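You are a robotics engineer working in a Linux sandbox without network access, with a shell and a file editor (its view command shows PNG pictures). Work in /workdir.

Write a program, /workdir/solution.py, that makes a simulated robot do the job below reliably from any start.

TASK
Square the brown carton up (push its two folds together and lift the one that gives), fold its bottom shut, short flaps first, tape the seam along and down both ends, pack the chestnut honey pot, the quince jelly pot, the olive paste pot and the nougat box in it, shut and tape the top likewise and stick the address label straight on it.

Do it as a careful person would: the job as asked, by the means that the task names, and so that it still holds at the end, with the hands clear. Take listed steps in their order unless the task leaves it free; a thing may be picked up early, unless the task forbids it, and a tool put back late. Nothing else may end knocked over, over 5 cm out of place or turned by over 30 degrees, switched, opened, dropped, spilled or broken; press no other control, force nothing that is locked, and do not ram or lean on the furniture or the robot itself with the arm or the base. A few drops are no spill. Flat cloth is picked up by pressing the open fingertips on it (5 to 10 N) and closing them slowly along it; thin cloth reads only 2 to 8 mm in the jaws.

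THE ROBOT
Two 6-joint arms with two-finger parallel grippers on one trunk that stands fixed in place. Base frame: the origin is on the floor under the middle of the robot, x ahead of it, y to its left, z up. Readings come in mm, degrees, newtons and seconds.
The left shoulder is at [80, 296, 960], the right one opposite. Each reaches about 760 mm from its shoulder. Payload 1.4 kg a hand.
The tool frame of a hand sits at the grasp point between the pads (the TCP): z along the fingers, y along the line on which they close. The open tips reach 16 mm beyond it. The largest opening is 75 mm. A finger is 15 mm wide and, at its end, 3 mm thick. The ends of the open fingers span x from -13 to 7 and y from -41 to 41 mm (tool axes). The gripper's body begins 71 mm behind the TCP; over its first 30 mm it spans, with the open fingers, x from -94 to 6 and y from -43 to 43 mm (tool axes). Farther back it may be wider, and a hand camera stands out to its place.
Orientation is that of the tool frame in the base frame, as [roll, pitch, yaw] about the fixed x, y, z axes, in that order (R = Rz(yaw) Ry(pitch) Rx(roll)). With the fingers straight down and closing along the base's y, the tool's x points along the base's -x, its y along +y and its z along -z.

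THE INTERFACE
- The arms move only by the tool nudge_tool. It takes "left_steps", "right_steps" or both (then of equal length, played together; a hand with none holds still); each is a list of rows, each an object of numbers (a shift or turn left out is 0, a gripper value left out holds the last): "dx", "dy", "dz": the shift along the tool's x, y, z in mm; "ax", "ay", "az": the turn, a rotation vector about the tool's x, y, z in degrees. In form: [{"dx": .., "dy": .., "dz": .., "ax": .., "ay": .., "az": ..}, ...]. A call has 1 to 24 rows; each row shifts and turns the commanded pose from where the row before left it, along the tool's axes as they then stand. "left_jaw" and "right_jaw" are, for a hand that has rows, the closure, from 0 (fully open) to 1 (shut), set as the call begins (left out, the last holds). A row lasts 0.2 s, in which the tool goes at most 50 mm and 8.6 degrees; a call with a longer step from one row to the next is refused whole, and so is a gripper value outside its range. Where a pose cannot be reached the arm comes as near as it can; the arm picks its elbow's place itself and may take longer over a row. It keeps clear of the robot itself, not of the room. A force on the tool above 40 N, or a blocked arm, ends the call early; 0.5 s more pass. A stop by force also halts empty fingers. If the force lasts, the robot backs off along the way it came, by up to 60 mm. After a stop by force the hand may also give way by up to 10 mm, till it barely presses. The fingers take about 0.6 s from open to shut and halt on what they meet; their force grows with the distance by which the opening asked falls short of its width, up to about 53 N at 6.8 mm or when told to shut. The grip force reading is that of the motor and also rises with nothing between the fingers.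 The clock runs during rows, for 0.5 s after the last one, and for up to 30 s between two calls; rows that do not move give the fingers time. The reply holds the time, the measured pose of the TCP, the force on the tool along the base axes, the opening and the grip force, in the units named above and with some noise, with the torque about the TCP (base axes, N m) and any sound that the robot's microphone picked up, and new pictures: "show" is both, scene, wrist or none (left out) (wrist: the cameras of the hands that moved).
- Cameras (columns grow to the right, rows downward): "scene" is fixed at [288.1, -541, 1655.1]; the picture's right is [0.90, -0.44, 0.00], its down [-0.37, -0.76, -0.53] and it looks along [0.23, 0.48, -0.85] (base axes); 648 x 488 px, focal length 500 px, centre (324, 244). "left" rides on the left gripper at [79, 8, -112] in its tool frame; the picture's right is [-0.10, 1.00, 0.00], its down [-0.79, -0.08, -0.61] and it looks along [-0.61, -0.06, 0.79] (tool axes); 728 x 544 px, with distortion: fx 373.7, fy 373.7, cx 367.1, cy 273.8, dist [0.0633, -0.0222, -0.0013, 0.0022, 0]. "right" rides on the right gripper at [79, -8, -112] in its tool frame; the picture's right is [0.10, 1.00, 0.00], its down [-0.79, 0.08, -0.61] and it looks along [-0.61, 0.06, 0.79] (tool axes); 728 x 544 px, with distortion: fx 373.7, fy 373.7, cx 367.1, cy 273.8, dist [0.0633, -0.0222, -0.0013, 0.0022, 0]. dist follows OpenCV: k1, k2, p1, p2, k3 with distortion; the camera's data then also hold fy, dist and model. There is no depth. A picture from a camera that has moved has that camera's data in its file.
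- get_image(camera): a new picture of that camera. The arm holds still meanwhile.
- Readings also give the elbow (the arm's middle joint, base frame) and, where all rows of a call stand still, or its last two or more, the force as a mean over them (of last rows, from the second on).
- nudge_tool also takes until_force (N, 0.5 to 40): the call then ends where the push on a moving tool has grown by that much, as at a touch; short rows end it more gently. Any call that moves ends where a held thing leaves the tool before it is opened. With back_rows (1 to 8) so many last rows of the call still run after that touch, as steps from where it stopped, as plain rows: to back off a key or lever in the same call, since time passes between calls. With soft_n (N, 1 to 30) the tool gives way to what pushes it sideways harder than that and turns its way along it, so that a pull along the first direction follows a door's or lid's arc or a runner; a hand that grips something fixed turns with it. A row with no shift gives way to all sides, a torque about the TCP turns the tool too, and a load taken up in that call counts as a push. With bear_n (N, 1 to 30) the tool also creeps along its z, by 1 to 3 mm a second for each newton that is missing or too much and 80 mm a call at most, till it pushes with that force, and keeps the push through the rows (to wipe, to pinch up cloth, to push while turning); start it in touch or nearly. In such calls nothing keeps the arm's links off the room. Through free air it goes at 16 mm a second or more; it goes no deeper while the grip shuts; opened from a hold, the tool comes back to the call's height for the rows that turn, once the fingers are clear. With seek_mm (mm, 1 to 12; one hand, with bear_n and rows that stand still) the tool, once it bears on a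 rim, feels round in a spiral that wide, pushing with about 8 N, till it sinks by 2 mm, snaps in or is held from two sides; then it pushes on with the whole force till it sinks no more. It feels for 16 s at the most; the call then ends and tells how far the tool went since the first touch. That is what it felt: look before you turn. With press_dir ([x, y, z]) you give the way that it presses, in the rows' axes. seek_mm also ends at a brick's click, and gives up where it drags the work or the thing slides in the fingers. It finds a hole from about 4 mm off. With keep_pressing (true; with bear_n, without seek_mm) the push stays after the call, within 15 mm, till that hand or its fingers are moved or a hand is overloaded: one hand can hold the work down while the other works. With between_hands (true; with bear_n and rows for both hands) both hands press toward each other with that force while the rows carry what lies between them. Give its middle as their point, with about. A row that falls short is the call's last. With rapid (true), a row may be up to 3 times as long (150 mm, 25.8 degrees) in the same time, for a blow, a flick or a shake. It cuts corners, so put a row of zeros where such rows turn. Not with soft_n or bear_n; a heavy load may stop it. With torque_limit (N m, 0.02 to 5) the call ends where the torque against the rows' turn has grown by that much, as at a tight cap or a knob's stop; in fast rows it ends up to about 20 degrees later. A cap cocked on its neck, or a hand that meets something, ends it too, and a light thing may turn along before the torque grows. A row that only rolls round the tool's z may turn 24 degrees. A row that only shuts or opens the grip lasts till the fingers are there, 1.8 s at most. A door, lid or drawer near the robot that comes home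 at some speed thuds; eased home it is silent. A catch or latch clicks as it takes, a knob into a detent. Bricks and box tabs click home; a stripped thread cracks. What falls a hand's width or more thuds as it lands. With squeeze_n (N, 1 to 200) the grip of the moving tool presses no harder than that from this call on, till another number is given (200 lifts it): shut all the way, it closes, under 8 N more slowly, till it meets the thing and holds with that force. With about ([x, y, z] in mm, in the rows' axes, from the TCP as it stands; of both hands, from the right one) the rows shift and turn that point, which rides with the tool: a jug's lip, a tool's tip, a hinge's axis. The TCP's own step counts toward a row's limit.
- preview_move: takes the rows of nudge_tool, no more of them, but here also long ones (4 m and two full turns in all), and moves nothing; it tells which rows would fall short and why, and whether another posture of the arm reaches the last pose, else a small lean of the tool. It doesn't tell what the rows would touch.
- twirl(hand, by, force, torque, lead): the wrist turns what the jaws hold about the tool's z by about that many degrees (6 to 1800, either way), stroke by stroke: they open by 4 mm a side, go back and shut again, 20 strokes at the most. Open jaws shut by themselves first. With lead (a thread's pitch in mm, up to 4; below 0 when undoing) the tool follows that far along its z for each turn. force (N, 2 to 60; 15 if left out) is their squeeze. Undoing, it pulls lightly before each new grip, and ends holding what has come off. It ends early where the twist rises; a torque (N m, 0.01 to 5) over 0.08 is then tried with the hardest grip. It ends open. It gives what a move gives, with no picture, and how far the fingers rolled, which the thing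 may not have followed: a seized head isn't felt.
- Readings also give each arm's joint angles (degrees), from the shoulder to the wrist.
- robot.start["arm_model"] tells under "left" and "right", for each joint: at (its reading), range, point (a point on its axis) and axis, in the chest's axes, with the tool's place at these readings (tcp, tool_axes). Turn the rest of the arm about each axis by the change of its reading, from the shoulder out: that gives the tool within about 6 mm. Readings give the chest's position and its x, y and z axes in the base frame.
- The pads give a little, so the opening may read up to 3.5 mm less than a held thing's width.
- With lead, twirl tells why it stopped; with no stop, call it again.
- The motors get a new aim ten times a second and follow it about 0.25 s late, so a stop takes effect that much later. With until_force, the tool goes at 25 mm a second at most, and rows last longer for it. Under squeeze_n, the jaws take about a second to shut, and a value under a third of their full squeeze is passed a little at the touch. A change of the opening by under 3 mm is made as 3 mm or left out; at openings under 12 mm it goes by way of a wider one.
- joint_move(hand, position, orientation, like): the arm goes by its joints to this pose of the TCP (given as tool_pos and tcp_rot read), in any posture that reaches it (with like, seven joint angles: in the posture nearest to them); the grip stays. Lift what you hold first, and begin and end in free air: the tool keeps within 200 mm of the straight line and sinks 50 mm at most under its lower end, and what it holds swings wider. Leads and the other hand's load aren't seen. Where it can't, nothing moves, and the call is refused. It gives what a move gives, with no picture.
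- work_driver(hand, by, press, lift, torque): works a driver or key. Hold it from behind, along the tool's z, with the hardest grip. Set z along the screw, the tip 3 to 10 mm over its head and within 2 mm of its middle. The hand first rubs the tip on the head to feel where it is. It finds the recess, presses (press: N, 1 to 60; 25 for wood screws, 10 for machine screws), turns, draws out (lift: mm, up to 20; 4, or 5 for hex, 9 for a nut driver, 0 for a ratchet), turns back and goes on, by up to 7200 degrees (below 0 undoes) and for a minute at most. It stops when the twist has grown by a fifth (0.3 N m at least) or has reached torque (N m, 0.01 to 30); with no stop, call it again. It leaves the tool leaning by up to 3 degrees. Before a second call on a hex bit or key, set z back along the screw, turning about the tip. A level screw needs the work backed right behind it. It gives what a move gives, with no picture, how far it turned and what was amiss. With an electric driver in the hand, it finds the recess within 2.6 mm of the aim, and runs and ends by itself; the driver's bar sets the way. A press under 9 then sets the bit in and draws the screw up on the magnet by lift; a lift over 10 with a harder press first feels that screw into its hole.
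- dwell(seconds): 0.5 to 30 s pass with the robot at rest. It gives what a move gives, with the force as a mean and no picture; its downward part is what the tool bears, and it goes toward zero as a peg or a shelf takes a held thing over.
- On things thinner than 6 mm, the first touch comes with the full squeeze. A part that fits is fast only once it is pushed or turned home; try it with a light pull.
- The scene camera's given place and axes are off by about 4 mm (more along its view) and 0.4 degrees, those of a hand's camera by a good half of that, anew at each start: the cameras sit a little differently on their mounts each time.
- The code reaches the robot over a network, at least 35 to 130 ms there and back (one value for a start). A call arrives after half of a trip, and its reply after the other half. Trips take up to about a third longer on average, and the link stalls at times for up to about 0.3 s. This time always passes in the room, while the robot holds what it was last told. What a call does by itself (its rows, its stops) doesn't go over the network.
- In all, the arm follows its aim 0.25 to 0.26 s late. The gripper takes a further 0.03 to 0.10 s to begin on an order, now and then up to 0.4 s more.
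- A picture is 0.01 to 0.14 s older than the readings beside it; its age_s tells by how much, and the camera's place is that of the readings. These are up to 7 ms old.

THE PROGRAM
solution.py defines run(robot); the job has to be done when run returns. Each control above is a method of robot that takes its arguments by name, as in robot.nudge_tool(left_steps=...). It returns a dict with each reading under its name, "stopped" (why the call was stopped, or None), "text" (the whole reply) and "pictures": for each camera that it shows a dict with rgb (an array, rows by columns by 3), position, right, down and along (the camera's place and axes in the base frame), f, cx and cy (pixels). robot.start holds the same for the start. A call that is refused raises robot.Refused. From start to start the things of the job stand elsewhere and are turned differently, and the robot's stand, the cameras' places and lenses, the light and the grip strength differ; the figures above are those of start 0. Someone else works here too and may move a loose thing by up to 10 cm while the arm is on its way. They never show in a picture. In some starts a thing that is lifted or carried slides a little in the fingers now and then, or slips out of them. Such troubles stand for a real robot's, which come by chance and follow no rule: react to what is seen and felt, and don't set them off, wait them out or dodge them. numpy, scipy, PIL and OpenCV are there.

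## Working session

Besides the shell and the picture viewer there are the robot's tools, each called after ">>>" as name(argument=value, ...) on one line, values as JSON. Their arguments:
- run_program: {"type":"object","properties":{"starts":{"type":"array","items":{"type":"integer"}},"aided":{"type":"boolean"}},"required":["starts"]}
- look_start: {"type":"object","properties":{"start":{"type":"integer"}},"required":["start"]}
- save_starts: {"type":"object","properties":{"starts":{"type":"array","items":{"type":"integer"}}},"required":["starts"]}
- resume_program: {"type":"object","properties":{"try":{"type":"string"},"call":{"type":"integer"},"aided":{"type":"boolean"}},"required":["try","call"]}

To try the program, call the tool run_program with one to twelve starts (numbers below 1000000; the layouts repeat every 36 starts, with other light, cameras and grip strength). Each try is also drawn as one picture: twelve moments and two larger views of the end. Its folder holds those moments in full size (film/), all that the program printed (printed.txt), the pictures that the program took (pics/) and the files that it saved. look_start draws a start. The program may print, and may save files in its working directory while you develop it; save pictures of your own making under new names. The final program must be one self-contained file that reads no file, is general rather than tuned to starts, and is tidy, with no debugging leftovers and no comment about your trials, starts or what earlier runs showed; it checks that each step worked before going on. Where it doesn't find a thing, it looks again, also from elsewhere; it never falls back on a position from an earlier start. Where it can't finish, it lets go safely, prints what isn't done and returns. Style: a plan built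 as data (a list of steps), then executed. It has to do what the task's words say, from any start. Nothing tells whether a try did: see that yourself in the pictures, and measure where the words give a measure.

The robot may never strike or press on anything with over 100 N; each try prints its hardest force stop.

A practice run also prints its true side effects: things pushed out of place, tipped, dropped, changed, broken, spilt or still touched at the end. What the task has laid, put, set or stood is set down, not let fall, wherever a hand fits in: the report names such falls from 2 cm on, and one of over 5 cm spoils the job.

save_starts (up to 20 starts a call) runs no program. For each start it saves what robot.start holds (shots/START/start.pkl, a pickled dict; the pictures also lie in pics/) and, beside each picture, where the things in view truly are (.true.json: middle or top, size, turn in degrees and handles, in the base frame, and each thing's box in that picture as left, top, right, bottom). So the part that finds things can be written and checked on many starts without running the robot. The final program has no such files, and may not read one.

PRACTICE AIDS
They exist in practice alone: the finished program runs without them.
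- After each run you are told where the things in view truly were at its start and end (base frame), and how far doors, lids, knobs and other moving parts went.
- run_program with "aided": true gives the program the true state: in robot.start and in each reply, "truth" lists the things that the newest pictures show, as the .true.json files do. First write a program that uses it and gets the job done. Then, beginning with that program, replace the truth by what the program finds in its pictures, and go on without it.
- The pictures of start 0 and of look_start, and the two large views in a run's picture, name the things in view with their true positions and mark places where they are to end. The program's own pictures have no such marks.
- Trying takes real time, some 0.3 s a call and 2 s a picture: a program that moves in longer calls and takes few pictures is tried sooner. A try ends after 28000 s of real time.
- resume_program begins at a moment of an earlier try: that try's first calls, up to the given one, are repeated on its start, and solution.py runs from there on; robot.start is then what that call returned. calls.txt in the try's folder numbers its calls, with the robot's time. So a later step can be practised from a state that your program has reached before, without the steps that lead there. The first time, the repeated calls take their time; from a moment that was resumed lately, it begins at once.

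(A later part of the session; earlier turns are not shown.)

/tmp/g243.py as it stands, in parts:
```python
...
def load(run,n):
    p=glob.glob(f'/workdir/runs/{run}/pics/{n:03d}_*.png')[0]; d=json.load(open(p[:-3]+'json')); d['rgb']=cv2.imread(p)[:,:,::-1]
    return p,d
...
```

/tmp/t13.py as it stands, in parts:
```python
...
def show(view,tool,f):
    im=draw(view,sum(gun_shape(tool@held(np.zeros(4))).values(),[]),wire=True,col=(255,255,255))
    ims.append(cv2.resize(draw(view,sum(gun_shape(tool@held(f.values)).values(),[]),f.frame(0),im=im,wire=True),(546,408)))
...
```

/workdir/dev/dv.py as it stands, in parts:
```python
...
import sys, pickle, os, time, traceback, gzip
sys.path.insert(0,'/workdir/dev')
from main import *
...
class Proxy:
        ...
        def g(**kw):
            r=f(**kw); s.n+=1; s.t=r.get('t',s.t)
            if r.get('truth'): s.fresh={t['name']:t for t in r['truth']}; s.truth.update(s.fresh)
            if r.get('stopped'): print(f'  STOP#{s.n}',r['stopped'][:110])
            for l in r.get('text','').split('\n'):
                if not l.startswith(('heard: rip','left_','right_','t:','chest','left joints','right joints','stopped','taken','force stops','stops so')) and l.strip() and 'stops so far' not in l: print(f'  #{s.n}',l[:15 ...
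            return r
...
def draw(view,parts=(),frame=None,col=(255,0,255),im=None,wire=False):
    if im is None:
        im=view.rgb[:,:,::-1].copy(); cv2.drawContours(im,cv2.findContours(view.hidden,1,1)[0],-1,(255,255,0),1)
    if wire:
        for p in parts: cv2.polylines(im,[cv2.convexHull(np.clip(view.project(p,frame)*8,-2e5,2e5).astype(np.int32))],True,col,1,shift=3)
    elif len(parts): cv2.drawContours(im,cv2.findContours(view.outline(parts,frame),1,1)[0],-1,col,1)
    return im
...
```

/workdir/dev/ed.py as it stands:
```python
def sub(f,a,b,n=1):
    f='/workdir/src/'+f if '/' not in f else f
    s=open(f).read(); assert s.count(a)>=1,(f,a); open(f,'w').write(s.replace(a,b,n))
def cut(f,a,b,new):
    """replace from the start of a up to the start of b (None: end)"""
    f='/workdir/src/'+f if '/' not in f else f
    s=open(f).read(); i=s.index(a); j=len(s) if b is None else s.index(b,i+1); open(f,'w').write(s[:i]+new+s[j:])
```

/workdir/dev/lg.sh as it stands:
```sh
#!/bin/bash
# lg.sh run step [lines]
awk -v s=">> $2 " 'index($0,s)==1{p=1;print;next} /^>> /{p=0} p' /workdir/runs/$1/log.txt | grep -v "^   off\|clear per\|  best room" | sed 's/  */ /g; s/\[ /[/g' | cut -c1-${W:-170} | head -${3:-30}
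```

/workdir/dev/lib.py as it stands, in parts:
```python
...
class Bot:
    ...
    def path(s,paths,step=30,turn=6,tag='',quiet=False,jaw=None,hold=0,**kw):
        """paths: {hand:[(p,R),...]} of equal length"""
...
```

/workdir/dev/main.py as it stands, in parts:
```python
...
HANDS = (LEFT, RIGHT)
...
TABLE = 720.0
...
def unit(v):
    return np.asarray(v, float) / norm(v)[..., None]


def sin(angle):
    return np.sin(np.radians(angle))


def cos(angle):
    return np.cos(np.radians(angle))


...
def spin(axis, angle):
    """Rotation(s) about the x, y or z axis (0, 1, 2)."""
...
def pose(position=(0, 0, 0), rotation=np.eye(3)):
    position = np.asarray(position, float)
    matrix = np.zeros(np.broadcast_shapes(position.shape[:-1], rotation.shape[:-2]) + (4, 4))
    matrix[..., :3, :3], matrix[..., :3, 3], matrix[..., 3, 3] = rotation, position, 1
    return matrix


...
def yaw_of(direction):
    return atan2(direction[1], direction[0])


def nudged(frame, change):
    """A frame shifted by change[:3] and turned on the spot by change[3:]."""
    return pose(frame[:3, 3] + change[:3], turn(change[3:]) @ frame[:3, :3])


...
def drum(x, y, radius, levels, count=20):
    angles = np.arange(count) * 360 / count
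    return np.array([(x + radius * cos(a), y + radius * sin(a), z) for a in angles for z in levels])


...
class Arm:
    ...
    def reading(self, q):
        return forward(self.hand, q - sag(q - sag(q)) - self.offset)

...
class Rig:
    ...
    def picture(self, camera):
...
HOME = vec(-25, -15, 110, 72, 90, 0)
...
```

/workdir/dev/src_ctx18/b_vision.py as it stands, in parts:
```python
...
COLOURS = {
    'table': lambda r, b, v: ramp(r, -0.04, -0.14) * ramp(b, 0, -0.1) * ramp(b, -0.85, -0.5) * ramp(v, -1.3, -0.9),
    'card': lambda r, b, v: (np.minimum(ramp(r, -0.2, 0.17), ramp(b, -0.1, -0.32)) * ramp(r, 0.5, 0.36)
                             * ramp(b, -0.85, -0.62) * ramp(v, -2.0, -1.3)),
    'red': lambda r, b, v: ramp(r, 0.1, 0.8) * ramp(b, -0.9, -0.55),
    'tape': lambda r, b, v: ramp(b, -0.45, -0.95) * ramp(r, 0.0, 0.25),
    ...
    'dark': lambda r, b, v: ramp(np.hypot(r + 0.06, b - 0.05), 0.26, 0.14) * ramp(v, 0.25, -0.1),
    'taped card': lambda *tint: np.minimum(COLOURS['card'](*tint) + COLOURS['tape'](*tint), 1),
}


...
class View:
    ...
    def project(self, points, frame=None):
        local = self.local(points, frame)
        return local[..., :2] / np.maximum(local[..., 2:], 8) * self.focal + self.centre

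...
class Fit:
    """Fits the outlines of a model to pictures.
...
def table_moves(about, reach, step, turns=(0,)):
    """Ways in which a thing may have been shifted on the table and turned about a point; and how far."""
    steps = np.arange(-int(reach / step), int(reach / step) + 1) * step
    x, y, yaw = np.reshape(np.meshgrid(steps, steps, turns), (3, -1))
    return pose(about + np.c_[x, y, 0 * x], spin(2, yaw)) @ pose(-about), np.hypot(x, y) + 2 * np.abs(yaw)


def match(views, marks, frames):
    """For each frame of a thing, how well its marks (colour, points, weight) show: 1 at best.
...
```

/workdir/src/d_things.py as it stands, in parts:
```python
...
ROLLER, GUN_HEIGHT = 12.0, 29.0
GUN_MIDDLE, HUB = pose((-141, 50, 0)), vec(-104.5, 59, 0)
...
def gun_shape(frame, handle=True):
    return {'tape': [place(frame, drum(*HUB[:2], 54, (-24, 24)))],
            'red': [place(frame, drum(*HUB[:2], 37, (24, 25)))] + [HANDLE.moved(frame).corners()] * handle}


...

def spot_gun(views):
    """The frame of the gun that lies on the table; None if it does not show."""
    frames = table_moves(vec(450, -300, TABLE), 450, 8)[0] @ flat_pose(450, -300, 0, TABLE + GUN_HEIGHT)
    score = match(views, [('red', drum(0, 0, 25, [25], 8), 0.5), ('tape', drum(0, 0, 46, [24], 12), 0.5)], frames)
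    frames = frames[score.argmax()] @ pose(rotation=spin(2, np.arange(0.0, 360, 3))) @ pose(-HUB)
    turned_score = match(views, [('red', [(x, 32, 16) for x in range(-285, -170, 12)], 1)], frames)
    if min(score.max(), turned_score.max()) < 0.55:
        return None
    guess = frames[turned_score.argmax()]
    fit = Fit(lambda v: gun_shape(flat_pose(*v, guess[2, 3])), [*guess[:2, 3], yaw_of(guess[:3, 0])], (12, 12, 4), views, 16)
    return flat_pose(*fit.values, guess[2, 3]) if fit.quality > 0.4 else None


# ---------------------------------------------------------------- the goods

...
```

View /workdir/v/m.png

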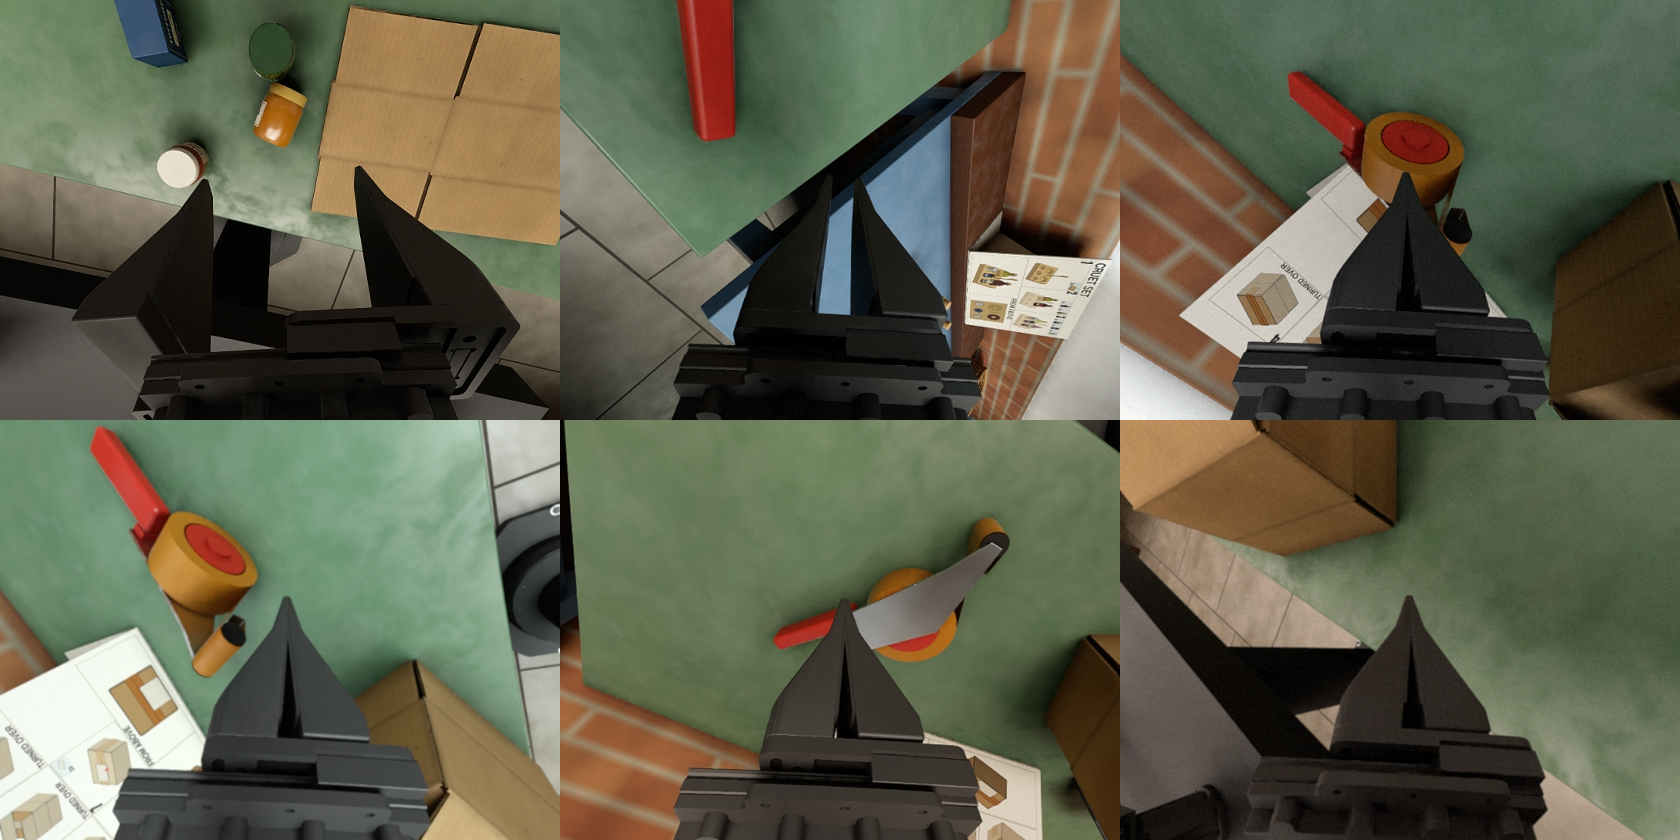

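```bash
cd /workdir && W=150 dev/lg.sh 115_start246 9 22; python - <<'E'
import json
for n in (441,443,445,447): d=json.load(open(f'/workdir/runs/115_start246/pics/{n}_right.json')); print(d['position'],d['along'])
E
ls runs/115_start246/*.pkl | tr '\n' ' ' | sed 's/runs.115_start246.//g'; grep -n "def pack_views" -A8 dev/dv.py; grep -n "def unpack_views" -A8 dev/dv.py
```

```text
>> 9 tape its bottom 634s
 gun [765.9 -445. ] 15 2
turn [-39.4 34.1 0. 0. 0. 40. ] 92.0
 grasp [-0.8 0.5 -1.4 0.4 0.1 0.3] 21.9
 gun [700.9 -324.7] 54 4
 grasp [0.3 1.2 -0.2 0.5 -0.3 0.2] 21.9
 in hand [1.3 -0.5 -1.5 0. 0. 0. ] 0.58
left [34.4 24.6 0.1] [401.7 -39.2 961.2] [34.7 -45.5 -82. ] [34.7 -45.5 -82. ]
 STOP#348 stopped in row 13 (right hand): the held thing left the tool; the commanded pose is now the measured one
RETRY stopped in row 13 (right hand): the held thing left the tool; the commanded pose is now the measured one
 found (0.88, 90) (0.88, 90) (0.94, 90)
 #362 v3 fit [458.6 -106. -146.7] o90 B[73 88 54 86] T[0 -1 0 1]
RETRY the tape gun is not to be seen
 found (0.95, 90)
 #381 v3 fit [458.2 -104.6 -146.7] o90 B[77 88 54 87] T[0 -1 0 0]
RETRY the tape gun is not to be seen
 found (0.93, 90)
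 #400 v3 fit [457.9 -105.4 -146.7] o90 B[76 87 54 86] T[0 -2 0 1]
RETRY the tape gun is not to be seen
9 tape its bottom: Trouble('the tape gun is not to be seen') @attempt
 [fail] #417 bB51 fB52 lB87 rB87 C[525,-59,851] y124 t90 lw90 !red tape gun[486,-506,769] y71 t90 bT0 lT-1
[469.2, -443.1, 1071.3] [0.0946, -0.2576, -0.9616]
[368.9, -496.9, 1034.4] [-0.2483, 0.278, -0.9279]
[361.0, -554.3, 1028.3] [0.424, -0.6503, -0.6303]
[366.7, -439.8, 992.2] [0.06, 0.3115, -0.9483]
ck_0.pkl ck_1.pkl ck_2.pkl ck_3.pkl ck_4.pkl ck_5.pkl ck_6.pkl ck_7.pkl ck_8.pkl fc_158.pkl fc_176.pkl fc_194.pkl fc_212.pkl fc_227.pkl fc_243.pkl fc_259.pkl fc_277.pkl fc_294.pkl fc_314.pkl fc_362.pkl fc_381.pkl fc_400.pkl 132:def pack_views(job,views,name,**more):
133-    out=[dict(camera=v.camera,frame=v.frame,focal=v.focal,centre=v.centre,q=v.q,read=v.read,cast=job.rig.casts[v.camera],rgb=cv2.imencode('.jpg',v.rgb[:,:,::-1],[cv2.IMWRITE_JPEG_QUALITY,97,cv2.IMWRITE_JPEG_SAMPLING_FACTOR,cv2.IMWRITE_JPEG_SAMPLING_FACTOR_444])[1],hidden=cv2.imencode('.png',v.hidden)[1]) for v in views if v is not None]
134-    pickle.dump(dict(views=out,truth=job.rig.robot.truth,**more),open(name,'wb'))
135-def load_views(name):
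136-    o=pickle.load(open(name,'rb')); vs=[]
137-    for d in o['views']:
138-        F=d['frame']; v=View(d['camera'],dict(rgb=cv2.imdecode(d['rgb'],1)[:,:,::-1],f=d['focal'][0],fy=d['focal'][1],cx=d['centre'][0],cy=d['centre'][1],position=F[:3,3],right=F[:3,0],down=F[:3,1],along=F[:3,2]),d['cast'])
139-        v.hidden=cv2.imdecode(d['hidden'],0); v.q=d['q']; v.read=d['read']; vs.append(v)
140-    o['views']=vs; return o
```

```bash
cd /workdir && cat > /tmp/e5.py <<'E'
import sys; sys.path.insert(0,'/workdir/dev')
from ed import *
sub('b_vision.py',"""COLOURS['tape'](*tint), 1),
""","""COLOURS['tape'](*tint), 1),
    'gun': lambda *tint: np.minimum(COLOURS['red'](*tint) + COLOURS['tape'](*tint), 1),
""")
cut('d_things.py','def spot_gun(views):','# ---------------------------------------------------------------- the goods','''def gun_lying(tilt):
    """The gun on the table with its hub over the origin, tilted about its length: at 0 on its plate, at -90 on its roll."""
    height = TABLE + 54 * np.abs(sin(tilt)) + GUN_HEIGHT * np.abs(cos(tilt))
    return pose(np.multiply.outer(height, Z), spin(1, 22 * np.minimum(sin(tilt), 0)) @ spin(0, tilt)) @ pose(-HUB)


def gun_marks():
    def face(radius, level):
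        return np.c_[drum(*HUB[:2], radius, [level], 10), np.tile(np.sign(level) * Z, (10, 1))]
    rim = drum(0, 0, 54, (-16, 16), 10)
    roll = np.vstack([np.c_[HUB + rim, unit(rim * (1, 1, 0))], face(46, 24), face(46, -24)])
    return [('tape', roll, 0.4), ('red', face(28, 25), 0.2), ('red', [(x, 32, 0) for x in range(-285, -170, 14)], 0.4)]


def fit_gun(views, tilt):
    """How well the gun fits the pictures if it is tilted by about so much; and its frame."""
    moves, lying = table_moves(0 * Z, 450, 8)[0] @ pose((450, -300, 0)), gun_lying(float(tilt))
    score = match(views, [('gun', HUB + drum(0, 0, 18, (-12, 12), 4), 1)], moves @ lying)
    frames = (moves[np.argsort(-score)[:200], None] @ pose(rotation=spin(2, np.arange(0.0, 360, 4))) @ lying).reshape(-1, 4, 4)
    score = match(views, gun_marks(), frames)
    hub = frames[score.argmax()] @ pose(HUB)
    spread = (12, 12, 4, 6, 6, 4) if tilt else (12, 12, 0.01, 0.01, 0.01, 4)
    fit = Fit(lambda off: gun_shape(nudged(hub, off) @ pose(-HUB)), np.zeros(6), spread, views, 16)
    print('   tilt', tilt, score.max().round(2), round(fit.quality, 2))
    return fit.quality * (score.max() > 0.55), nudged(hub, fit.values) @ pose(-HUB)


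def spot_gun(views, tilts):
    """The frame of the gun that lies on the table at one of these tilts; None if it does not show."""
    quality, frame = max((fit_gun(views, tilt) for tilt in tilts), key=lambda one: one[0])
    return frame if quality > 0.4 else None


''')
E
python /tmp/e5.py && python dev/build.py && cat > dev/pv.py <<'E'
"""views from a run's saved pictures"""
from dv import *
import json,glob,re
class RB:
    def get_image(s,camera):
        d=json.load(open(s.p[:-3]+'json')); d['rgb']=cv2.imread(s.p)[:,:,::-1]; return {'pictures':{camera:d}}
def opened(run,ck=1):
    job,_,T=pickle.load(open(f'/workdir/runs/{run}/ck_{ck}.pkl','rb')); rig=job.rig; rig.robot=RB()
    for h in HANDS: rig[h].read=rig[h].reading(HOME)
    def pic(k,w=0):
        rig.robot.p=p=glob.glob(f'/workdir/runs/{run}/pics/{k:03d}_*.png')[0]; c=p[:-4].split('_')[-1]
        for h in HANDS: rig[h].width=w
        return rig.picture(c)
    return job,pic,T
def pics(run): return [(int(os.path.basename(p).split('_')[0]),p[:-4].split('_')[-1]) for p in sorted(glob.glob(f'/workdir/runs/{run}/pics/*.png'),key=lambda p:int(os.path.basename(p).split('_')[0]))]
def crop(v,parts,at,size=150,out=300):
    im=draw(v,parts,wire=True); c=v.project(np.array([at]))[0].astype(int); im=cv2.copyMakeBorder(im,*[400]*4,0); c=np.clip(c,-200,(900,700))+400
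    return cv2.resize(im[c[1]-size:c[1]+size,c[0]-size:c[0]+size],(out,out))
def grid(rows):
    n=max(map(len,rows)); cv2.imwrite('/workdir/v/m.png',np.vstack([np.hstack(r+[r[0]*0]*(n-len(r))) for r in rows]))
E
cat > /tmp/t5.py <<'E'
import sys; sys.path.insert(0,'/workdir/dev')
from pv import *
import io,contextlib
rows=[]
for s,ks,w in ((246,(439,441,443,445,447),12),(250,(501,503,505,507,509),0),(252,(476,478,480,482,484),0),(229,(535,537,539,541,543),0),(249,(526,528,530,532,534),0)):
    job,pic,_=opened(f'115_start{s}'); vs=[pic(k,w) for k in ks]
    for n in (2,3,5):
        o=io.StringIO(); t=time.process_time()
        with contextlib.redirect_stdout(o): g=spot_gun(vs[:n],(0,-65,-90,180,90))
        print(s,n,f'{time.process_time()-t:.1f}s',o.getvalue().replace('   tilt','').replace('\n',' |'),None if g is None else ((g@GUN_MIDDLE)[:3,3],round(yaw_of(g[:3,0])),round(np.degrees(np.arctan2(g[2,1],g[2,2])))))
    if g is not None: rows.append([crop(v,sum(gun_shape(g).values(),[]),(g@GUN_MIDDLE)[:3,3],190,260) for v in vs])
grid(rows)
E
python /tmp/t5.py
```

```text
246 2 1.1s  0 0.51 0.14 | -65 0.64 0.48 | -90 0.72 0.67 | 180 0.57 0.21 | 90 0.71 0.36 | (array([ 485.2, -509. ,  768.5]), 72, -93)
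246 3 1.5s  0 0.53 0.18 | -65 0.65 0.63 | -90 0.79 0.69 | 180 0.57 0.12 | 90 0.7 0.4 | (array([ 482.9, -507.8,  768.8]), 71, -91)
246 5 2.4s  0 0.57 0.18 | -65 0.69 0.69 | -90 0.85 0.71 | 180 0.58 0.2 | 90 0.75 0.38 | (array([ 483.8, -507.1,  767.3]), 71, -91)
250 2 1.1s  0 0.51 0.21 | -65 0.72 0.57 | -90 0.84 0.65 | 180 0.51 0.3 | 90 0.63 0.42 | (array([ 576.5, -469.8,  768.1]), 123, -88)
250 3 1.5s  0 0.57 0.21 | -65 0.8 0.68 | -90 0.9 0.76 | 180 0.58 0.27 | 90 0.69 0.41 | (array([ 580.4, -470.4,  765.4]), 122, -90)
250 5 2.4s  0 0.6 0.18 | -65 0.78 0.63 | -90 0.9 0.7 | 180 0.6 0.28 | 90 0.7 0.31 | (array([ 579. , -472. ,  764.9]), 122, -90)
252 2 1.1s  0 0.67 0.29 | -65 0.73 0.82 | -90 0.86 0.82 | 180 0.64 0.13 | 90 0.72 0.36 | (array([ 599.1, -491.5,  766.9]), 116, -91)
252 3 1.5s  0 0.67 0.31 | -65 0.76 0.8 | -90 0.89 0.84 | 180 0.66 0.22 | 90 0.73 0.42 | (array([ 598.1, -491.8,  766.9]), 116, -90)
252 5 2.5s  0 0.66 0.3 | -65 0.77 0.77 | -90 0.89 0.79 | 180 0.67 0.24 | 90 0.74 0.39 | (array([ 598.2, -491.2,  766.7]), 116, -90)
229 2 1.1s  0 0.47 0.2 | -65 0.57 0.16 | -90 0.59 0.2 | 180 0.52 0.18 | 90 0.51 0.18 | None
229 3 1.6s  0 0.47 0.22 | -65 0.57 0.2 | -90 0.59 0.23 | 180 0.52 0.2 | 90 0.51 0.2 | None
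229 5 2.6s  0 0.42 0.18 | -65 0.49 0.14 | -90 0.51 0.17 | 180 0.49 0.13 | 90 0.47 0.19 | None
249 2 1.1s  0 0.66 0.4 | -65 0.74 0.62 | -90 0.87 0.86 | 180 0.68 0.23 | 90 0.78 0.38 | (array([ 684.2, -409.6,  765.2]), 90, -94)
249 3 1.5s  0 0.66 0.4 | -65 0.74 0.62 | -90 0.87 0.86 | 180 0.68 0.23 | 90 0.78 0.38 | (array([ 684.2, -409.6,  765.2]), 90, -94)
249 5 2.4s  0 0.65 0.43 | -65 0.73 0.74 | -90 0.88 0.77 | 180 0.68 0.29 | 90 0.79 0.46 | (array([ 682.6, -408.2,  765.3]), 90, -91)
```

```bash
cd /workdir && ls -la && ls -la src dev && wc -l src/*.py dev/solution_110.py && cat solution.py
```

```text
total 40
drwxr-xr-x   9 agent agent 4096 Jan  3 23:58 .
drwxr-xr-x  22 root  root  4096 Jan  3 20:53 ..
drwxr-xr-x  14 agent agent 4096 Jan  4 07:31 dev
drwxr-xr-x   2 agent agent 4096 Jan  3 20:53 pics
drwxr-xr-x 194 agent agent 4096 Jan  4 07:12 runs
drwxr-xr-x  38 agent agent 4096 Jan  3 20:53 shots
-rw-r--r--   1 agent agent  705 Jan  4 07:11 solution.py
drwxr-xr-x   2 agent agent 4096 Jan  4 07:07 src
drwxr-xr-x   3 agent agent 4096 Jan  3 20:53 start0
drwxr-xr-x   2 agent agent 4096 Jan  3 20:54 v
dev:
total 3348
drwxr-xr-x 14 agent agent    4096 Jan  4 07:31 .
drwxr-xr-x  9 agent agent    4096 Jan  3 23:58 ..
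drwxr-xr-x  2 agent agent    4096 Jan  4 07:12 __pycache__
-rwxr-xr-x  1 agent agent     193 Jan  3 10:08 auto.sh
-rw-r--r--  1 agent agent     187 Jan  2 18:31 build.py
-rw-r--r--  1 agent agent  103351 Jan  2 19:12 cal.pkl
-rw-r--r--  1 agent agent    1233 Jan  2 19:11 cal1.py
-rw-r--r--  1 agent agent    2510 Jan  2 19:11 cal2.py
-rw-r--r--  1 agent agent    1309 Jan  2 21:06 cal3.py
-rw-r--r--  1 agent agent    1307 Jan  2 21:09 cal4.py
-rw-r--r--  1 agent agent     743 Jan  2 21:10 cal5.py
-rw-r--r--  1 agent agent    1316 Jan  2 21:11 cal6.py
-rw-r--r--  1 agent agent    1461 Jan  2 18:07 cam.py
-rw-r--r--  1 agent agent     941 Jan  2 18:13 crop.py
-rw-r--r--  1 agent agent    2377 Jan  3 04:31 dry.py
-rw-r--r--  1 agent agent    9478 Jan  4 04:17 dv.py
-rw-r--r--  1 agent agent     405 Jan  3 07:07 ed.py
-rw-r--r--  1 agent agent    2323 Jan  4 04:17 final.py
-rw-r--r--  1 agent agent    4362 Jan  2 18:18 fit.py
-rw-r--r--  1 agent agent     564 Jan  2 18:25 hand.py
-rwxr-xr-x  1 agent agent     374 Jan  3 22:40 issues.sh
-rw-r--r--  1 agent agent     885 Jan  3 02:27 k1.py
-rw-r--r--  1 agent agent    2167 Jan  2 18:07 kin.py
-rw-r--r--  1 agent agent    1991 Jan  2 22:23 layouts.py
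-rwxr-xr-x  1 agent agent     237 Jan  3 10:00 lg.sh
-rw-r--r--  1 agent agent    5910 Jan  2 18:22 lib.py
-rw-r--r--  1 agent agent    1272 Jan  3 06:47 m1.py
-rw-r--r--  1 agent agent    1064 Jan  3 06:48 m2.py
-rw-r--r--  1 agent agent     735 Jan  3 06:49 m3.py
-rw-r--r--  1 agent agent  142608 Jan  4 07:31 main.py
-rwxr-xr-x  1 agent agent     232 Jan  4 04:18 mem.sh
-rwxr-xr-x  1 agent agent     203 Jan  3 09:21 mon.sh
-rw-r--r--  1 agent agent     493 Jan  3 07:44 mont.py
-rw-r--r--  1 agent agent     833 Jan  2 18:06 montage.py
-rw-r--r--  1 agent agent 2656784 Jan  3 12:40 postures.npy
-rw-r--r--  1 agent agent    3288 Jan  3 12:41 probe_guard.py
-rw-r--r--  1 agent agent    1212 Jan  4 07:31 pv.py
-rw-r--r--  1 agent agent    4141 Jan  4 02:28 runner.py
-rw-r--r--  1 agent agent    4678 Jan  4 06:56 sim.py
-rw-r--r--  1 agent agent    1887 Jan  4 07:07 simgun.py
-rw-r--r--  1 agent agent  136125 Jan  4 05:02 solution_110.py
drwxr-xr-x  2 agent agent    4096 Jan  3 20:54 src_ctx10
drwxr-xr-x  2 agent agent    4096 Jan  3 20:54 src_ctx11
drwxr-xr-x  2 agent agent    4096 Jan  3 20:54 src_ctx12
drwxr-xr-x  2 agent agent    4096 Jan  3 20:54 src_ctx13
drwxr-xr-x  2 agent agent    4096 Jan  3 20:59 src_ctx14
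drwxr-xr-x  2 agent agent    4096 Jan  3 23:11 src_ctx15
drwxr-xr-x  2 agent agent    4096 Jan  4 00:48 src_ctx16
drwxr-xr-x  2 agent agent    4096 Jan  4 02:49 src_ctx17
drwxr-xr-x  2 agent agent    4096 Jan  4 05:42 src_ctx18
drwxr-xr-x  2 agent agent    4096 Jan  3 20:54 src_ctx8
drwxr-xr-x  2 agent agent    4096 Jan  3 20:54 src_ctx9
-rw-r--r--  1 agent agent     818 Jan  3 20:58 strokes.py
-rwxr-xr-x  1 agent agent     190 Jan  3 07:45 stub.sh
-rw-r--r--  1 agent agent     570 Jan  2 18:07 t1.py
-rw-r--r--  1 agent agent     701 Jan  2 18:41 t10.py
-rw-r--r--  1 agent agent     685 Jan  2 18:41 t11.py
-rw-r--r--  1 agent agent     600 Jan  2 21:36 t12.py
-rw-r--r--  1 agent agent     930 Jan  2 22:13 t13.py
-rw-r--r--  1 agent agent     728 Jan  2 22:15 t14.py
-rw-r--r--  1 agent agent    1140 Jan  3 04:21 t15.py
-rw-r--r--  1 agent agent    1301 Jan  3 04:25 t16.py
-rw-r--r--  1 agent agent    1312 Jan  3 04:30 t17.py
-rw-r--r--  1 agent agent    1318 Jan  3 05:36 t18.py
-rw-r--r--  1 agent agent    1322 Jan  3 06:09 t19.py
-rw-r--r--  1 agent agent     904 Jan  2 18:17 t2.py
-rw-r--r--  1 agent agent     546 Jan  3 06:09 t20.py
-rw-r--r--  1 agent agent    1019 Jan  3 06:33 t21.py
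-rw-r--r--  1 agent agent    1611 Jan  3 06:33 t22.py
-rw-r--r--  1 agent agent    1365 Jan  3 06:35 t23.py
-rw-r--r--  1 agent agent     865 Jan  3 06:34 t24.py
-rw-r--r--  1 agent agent     756 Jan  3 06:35 t25.py
-rw-r--r--  1 agent agent     916 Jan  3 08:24 t26.py
-rw-r--r--  1 agent agent     548 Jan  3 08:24 t27.py
-rw-r--r--  1 agent agent    1078 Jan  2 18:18 t3.py
-rw-r--r--  1 agent agent    1614 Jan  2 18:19 t4.py
-rw-r--r--  1 agent agent     533 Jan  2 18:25 t5.py
-rw-r--r--  1 agent agent    1067 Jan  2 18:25 t6.py
-rw-r--r--  1 agent agent    1247 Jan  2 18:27 t7.py
-rw-r--r--  1 agent agent    1910 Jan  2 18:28 t8.py
-rw-r--r--  1 agent agent     447 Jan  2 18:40 t9.py
-rw-r--r--  1 agent agent    1194 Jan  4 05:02 verify.py
-rw-r--r--  1 agent agent   28207 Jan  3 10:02 worlds.pkl
-rw-r--r--  1 agent agent    1569 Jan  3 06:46 worlds.py
-rw-r--r--  1 agent agent    2677 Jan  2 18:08 x1.py

src:
total 168
drwxr-xr-x 2 agent agent  4096 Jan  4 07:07 .
drwxr-xr-x 9 agent agent  4096 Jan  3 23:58 ..
-rw-r--r-- 1 agent agent 11697 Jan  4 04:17 a_geom.py
-rw-r--r-- 1 agent agent 12958 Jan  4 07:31 b_vision.py
-rw-r--r-- 1 agent agent 22696 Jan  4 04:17 c_rig.py
-rw-r--r-- 1 agent agent 11053 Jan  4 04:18 d_carton.py
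-rw-r--r-- 1 agent agent  9323 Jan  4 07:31 d_things.py
-rw-r--r-- 1 agent agent 15269 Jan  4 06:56 e_job.py
-rw-r--r-- 1 agent agent 15402 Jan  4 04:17 f_square.py
-rw-r--r-- 1 agent agent 16112 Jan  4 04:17 g_flaps.py
-rw-r--r-- 1 agent agent  7665 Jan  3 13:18 h_goods.py
-rw-r--r-- 1 agent agent 14446 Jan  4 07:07 i_tape.py
-rw-r--r-- 1 agent agent  4405 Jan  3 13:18 j_label.py
-rw-r--r-- 1 agent agent  1582 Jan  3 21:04 k_run.py
   317 src/a_geom.py
   233 src/b_vision.py
   425 src/c_rig.py
   210 src/d_carton.py
   186 src/d_things.py
   291 src/e_job.py
   258 src/f_square.py
   276 src/g_flaps.py
   131 src/h_goods.py
   274 src/i_tape.py
    79 src/j_label.py
    38 src/k_run.py
  2599 dev/solution_110.py
  5317 total
import os; os.environ['OPENBLAS_NUM_THREADS']='1'
import sys; sys.path.insert(0,'/workdir/dev')
from runner import *
_sg=Job.set_gun; N={}
def sg(job,as_taken):
    k=len(job.taped); N[k]=N.get(k,0)+1; rig=job.rig
    if N[k]>2: return _sg(job,as_taken)
    job.gun_hold=GUN_HOLD
    rig.travel(RIGHT,job.holding(STROKE['to the end'][0]),step=25,twist=6)
    rig.grip(RIGHT,26 if N[k]==1 else 40,hold=5); rig.grip(RIGHT,0,hold=4); print('DROP',rig[RIGHT].width); brief(job,'drop',('scene',RIGHT))
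    raise Trouble('practice drop')
def run(robot):
    c=[t for t in robot.start['truth'] if t['name']=='brown carton'][0]['centre']
    if norm(np.subtract(c[:2],(444,-172)))>2: Job.set_gun=sg
    go(robot)
```

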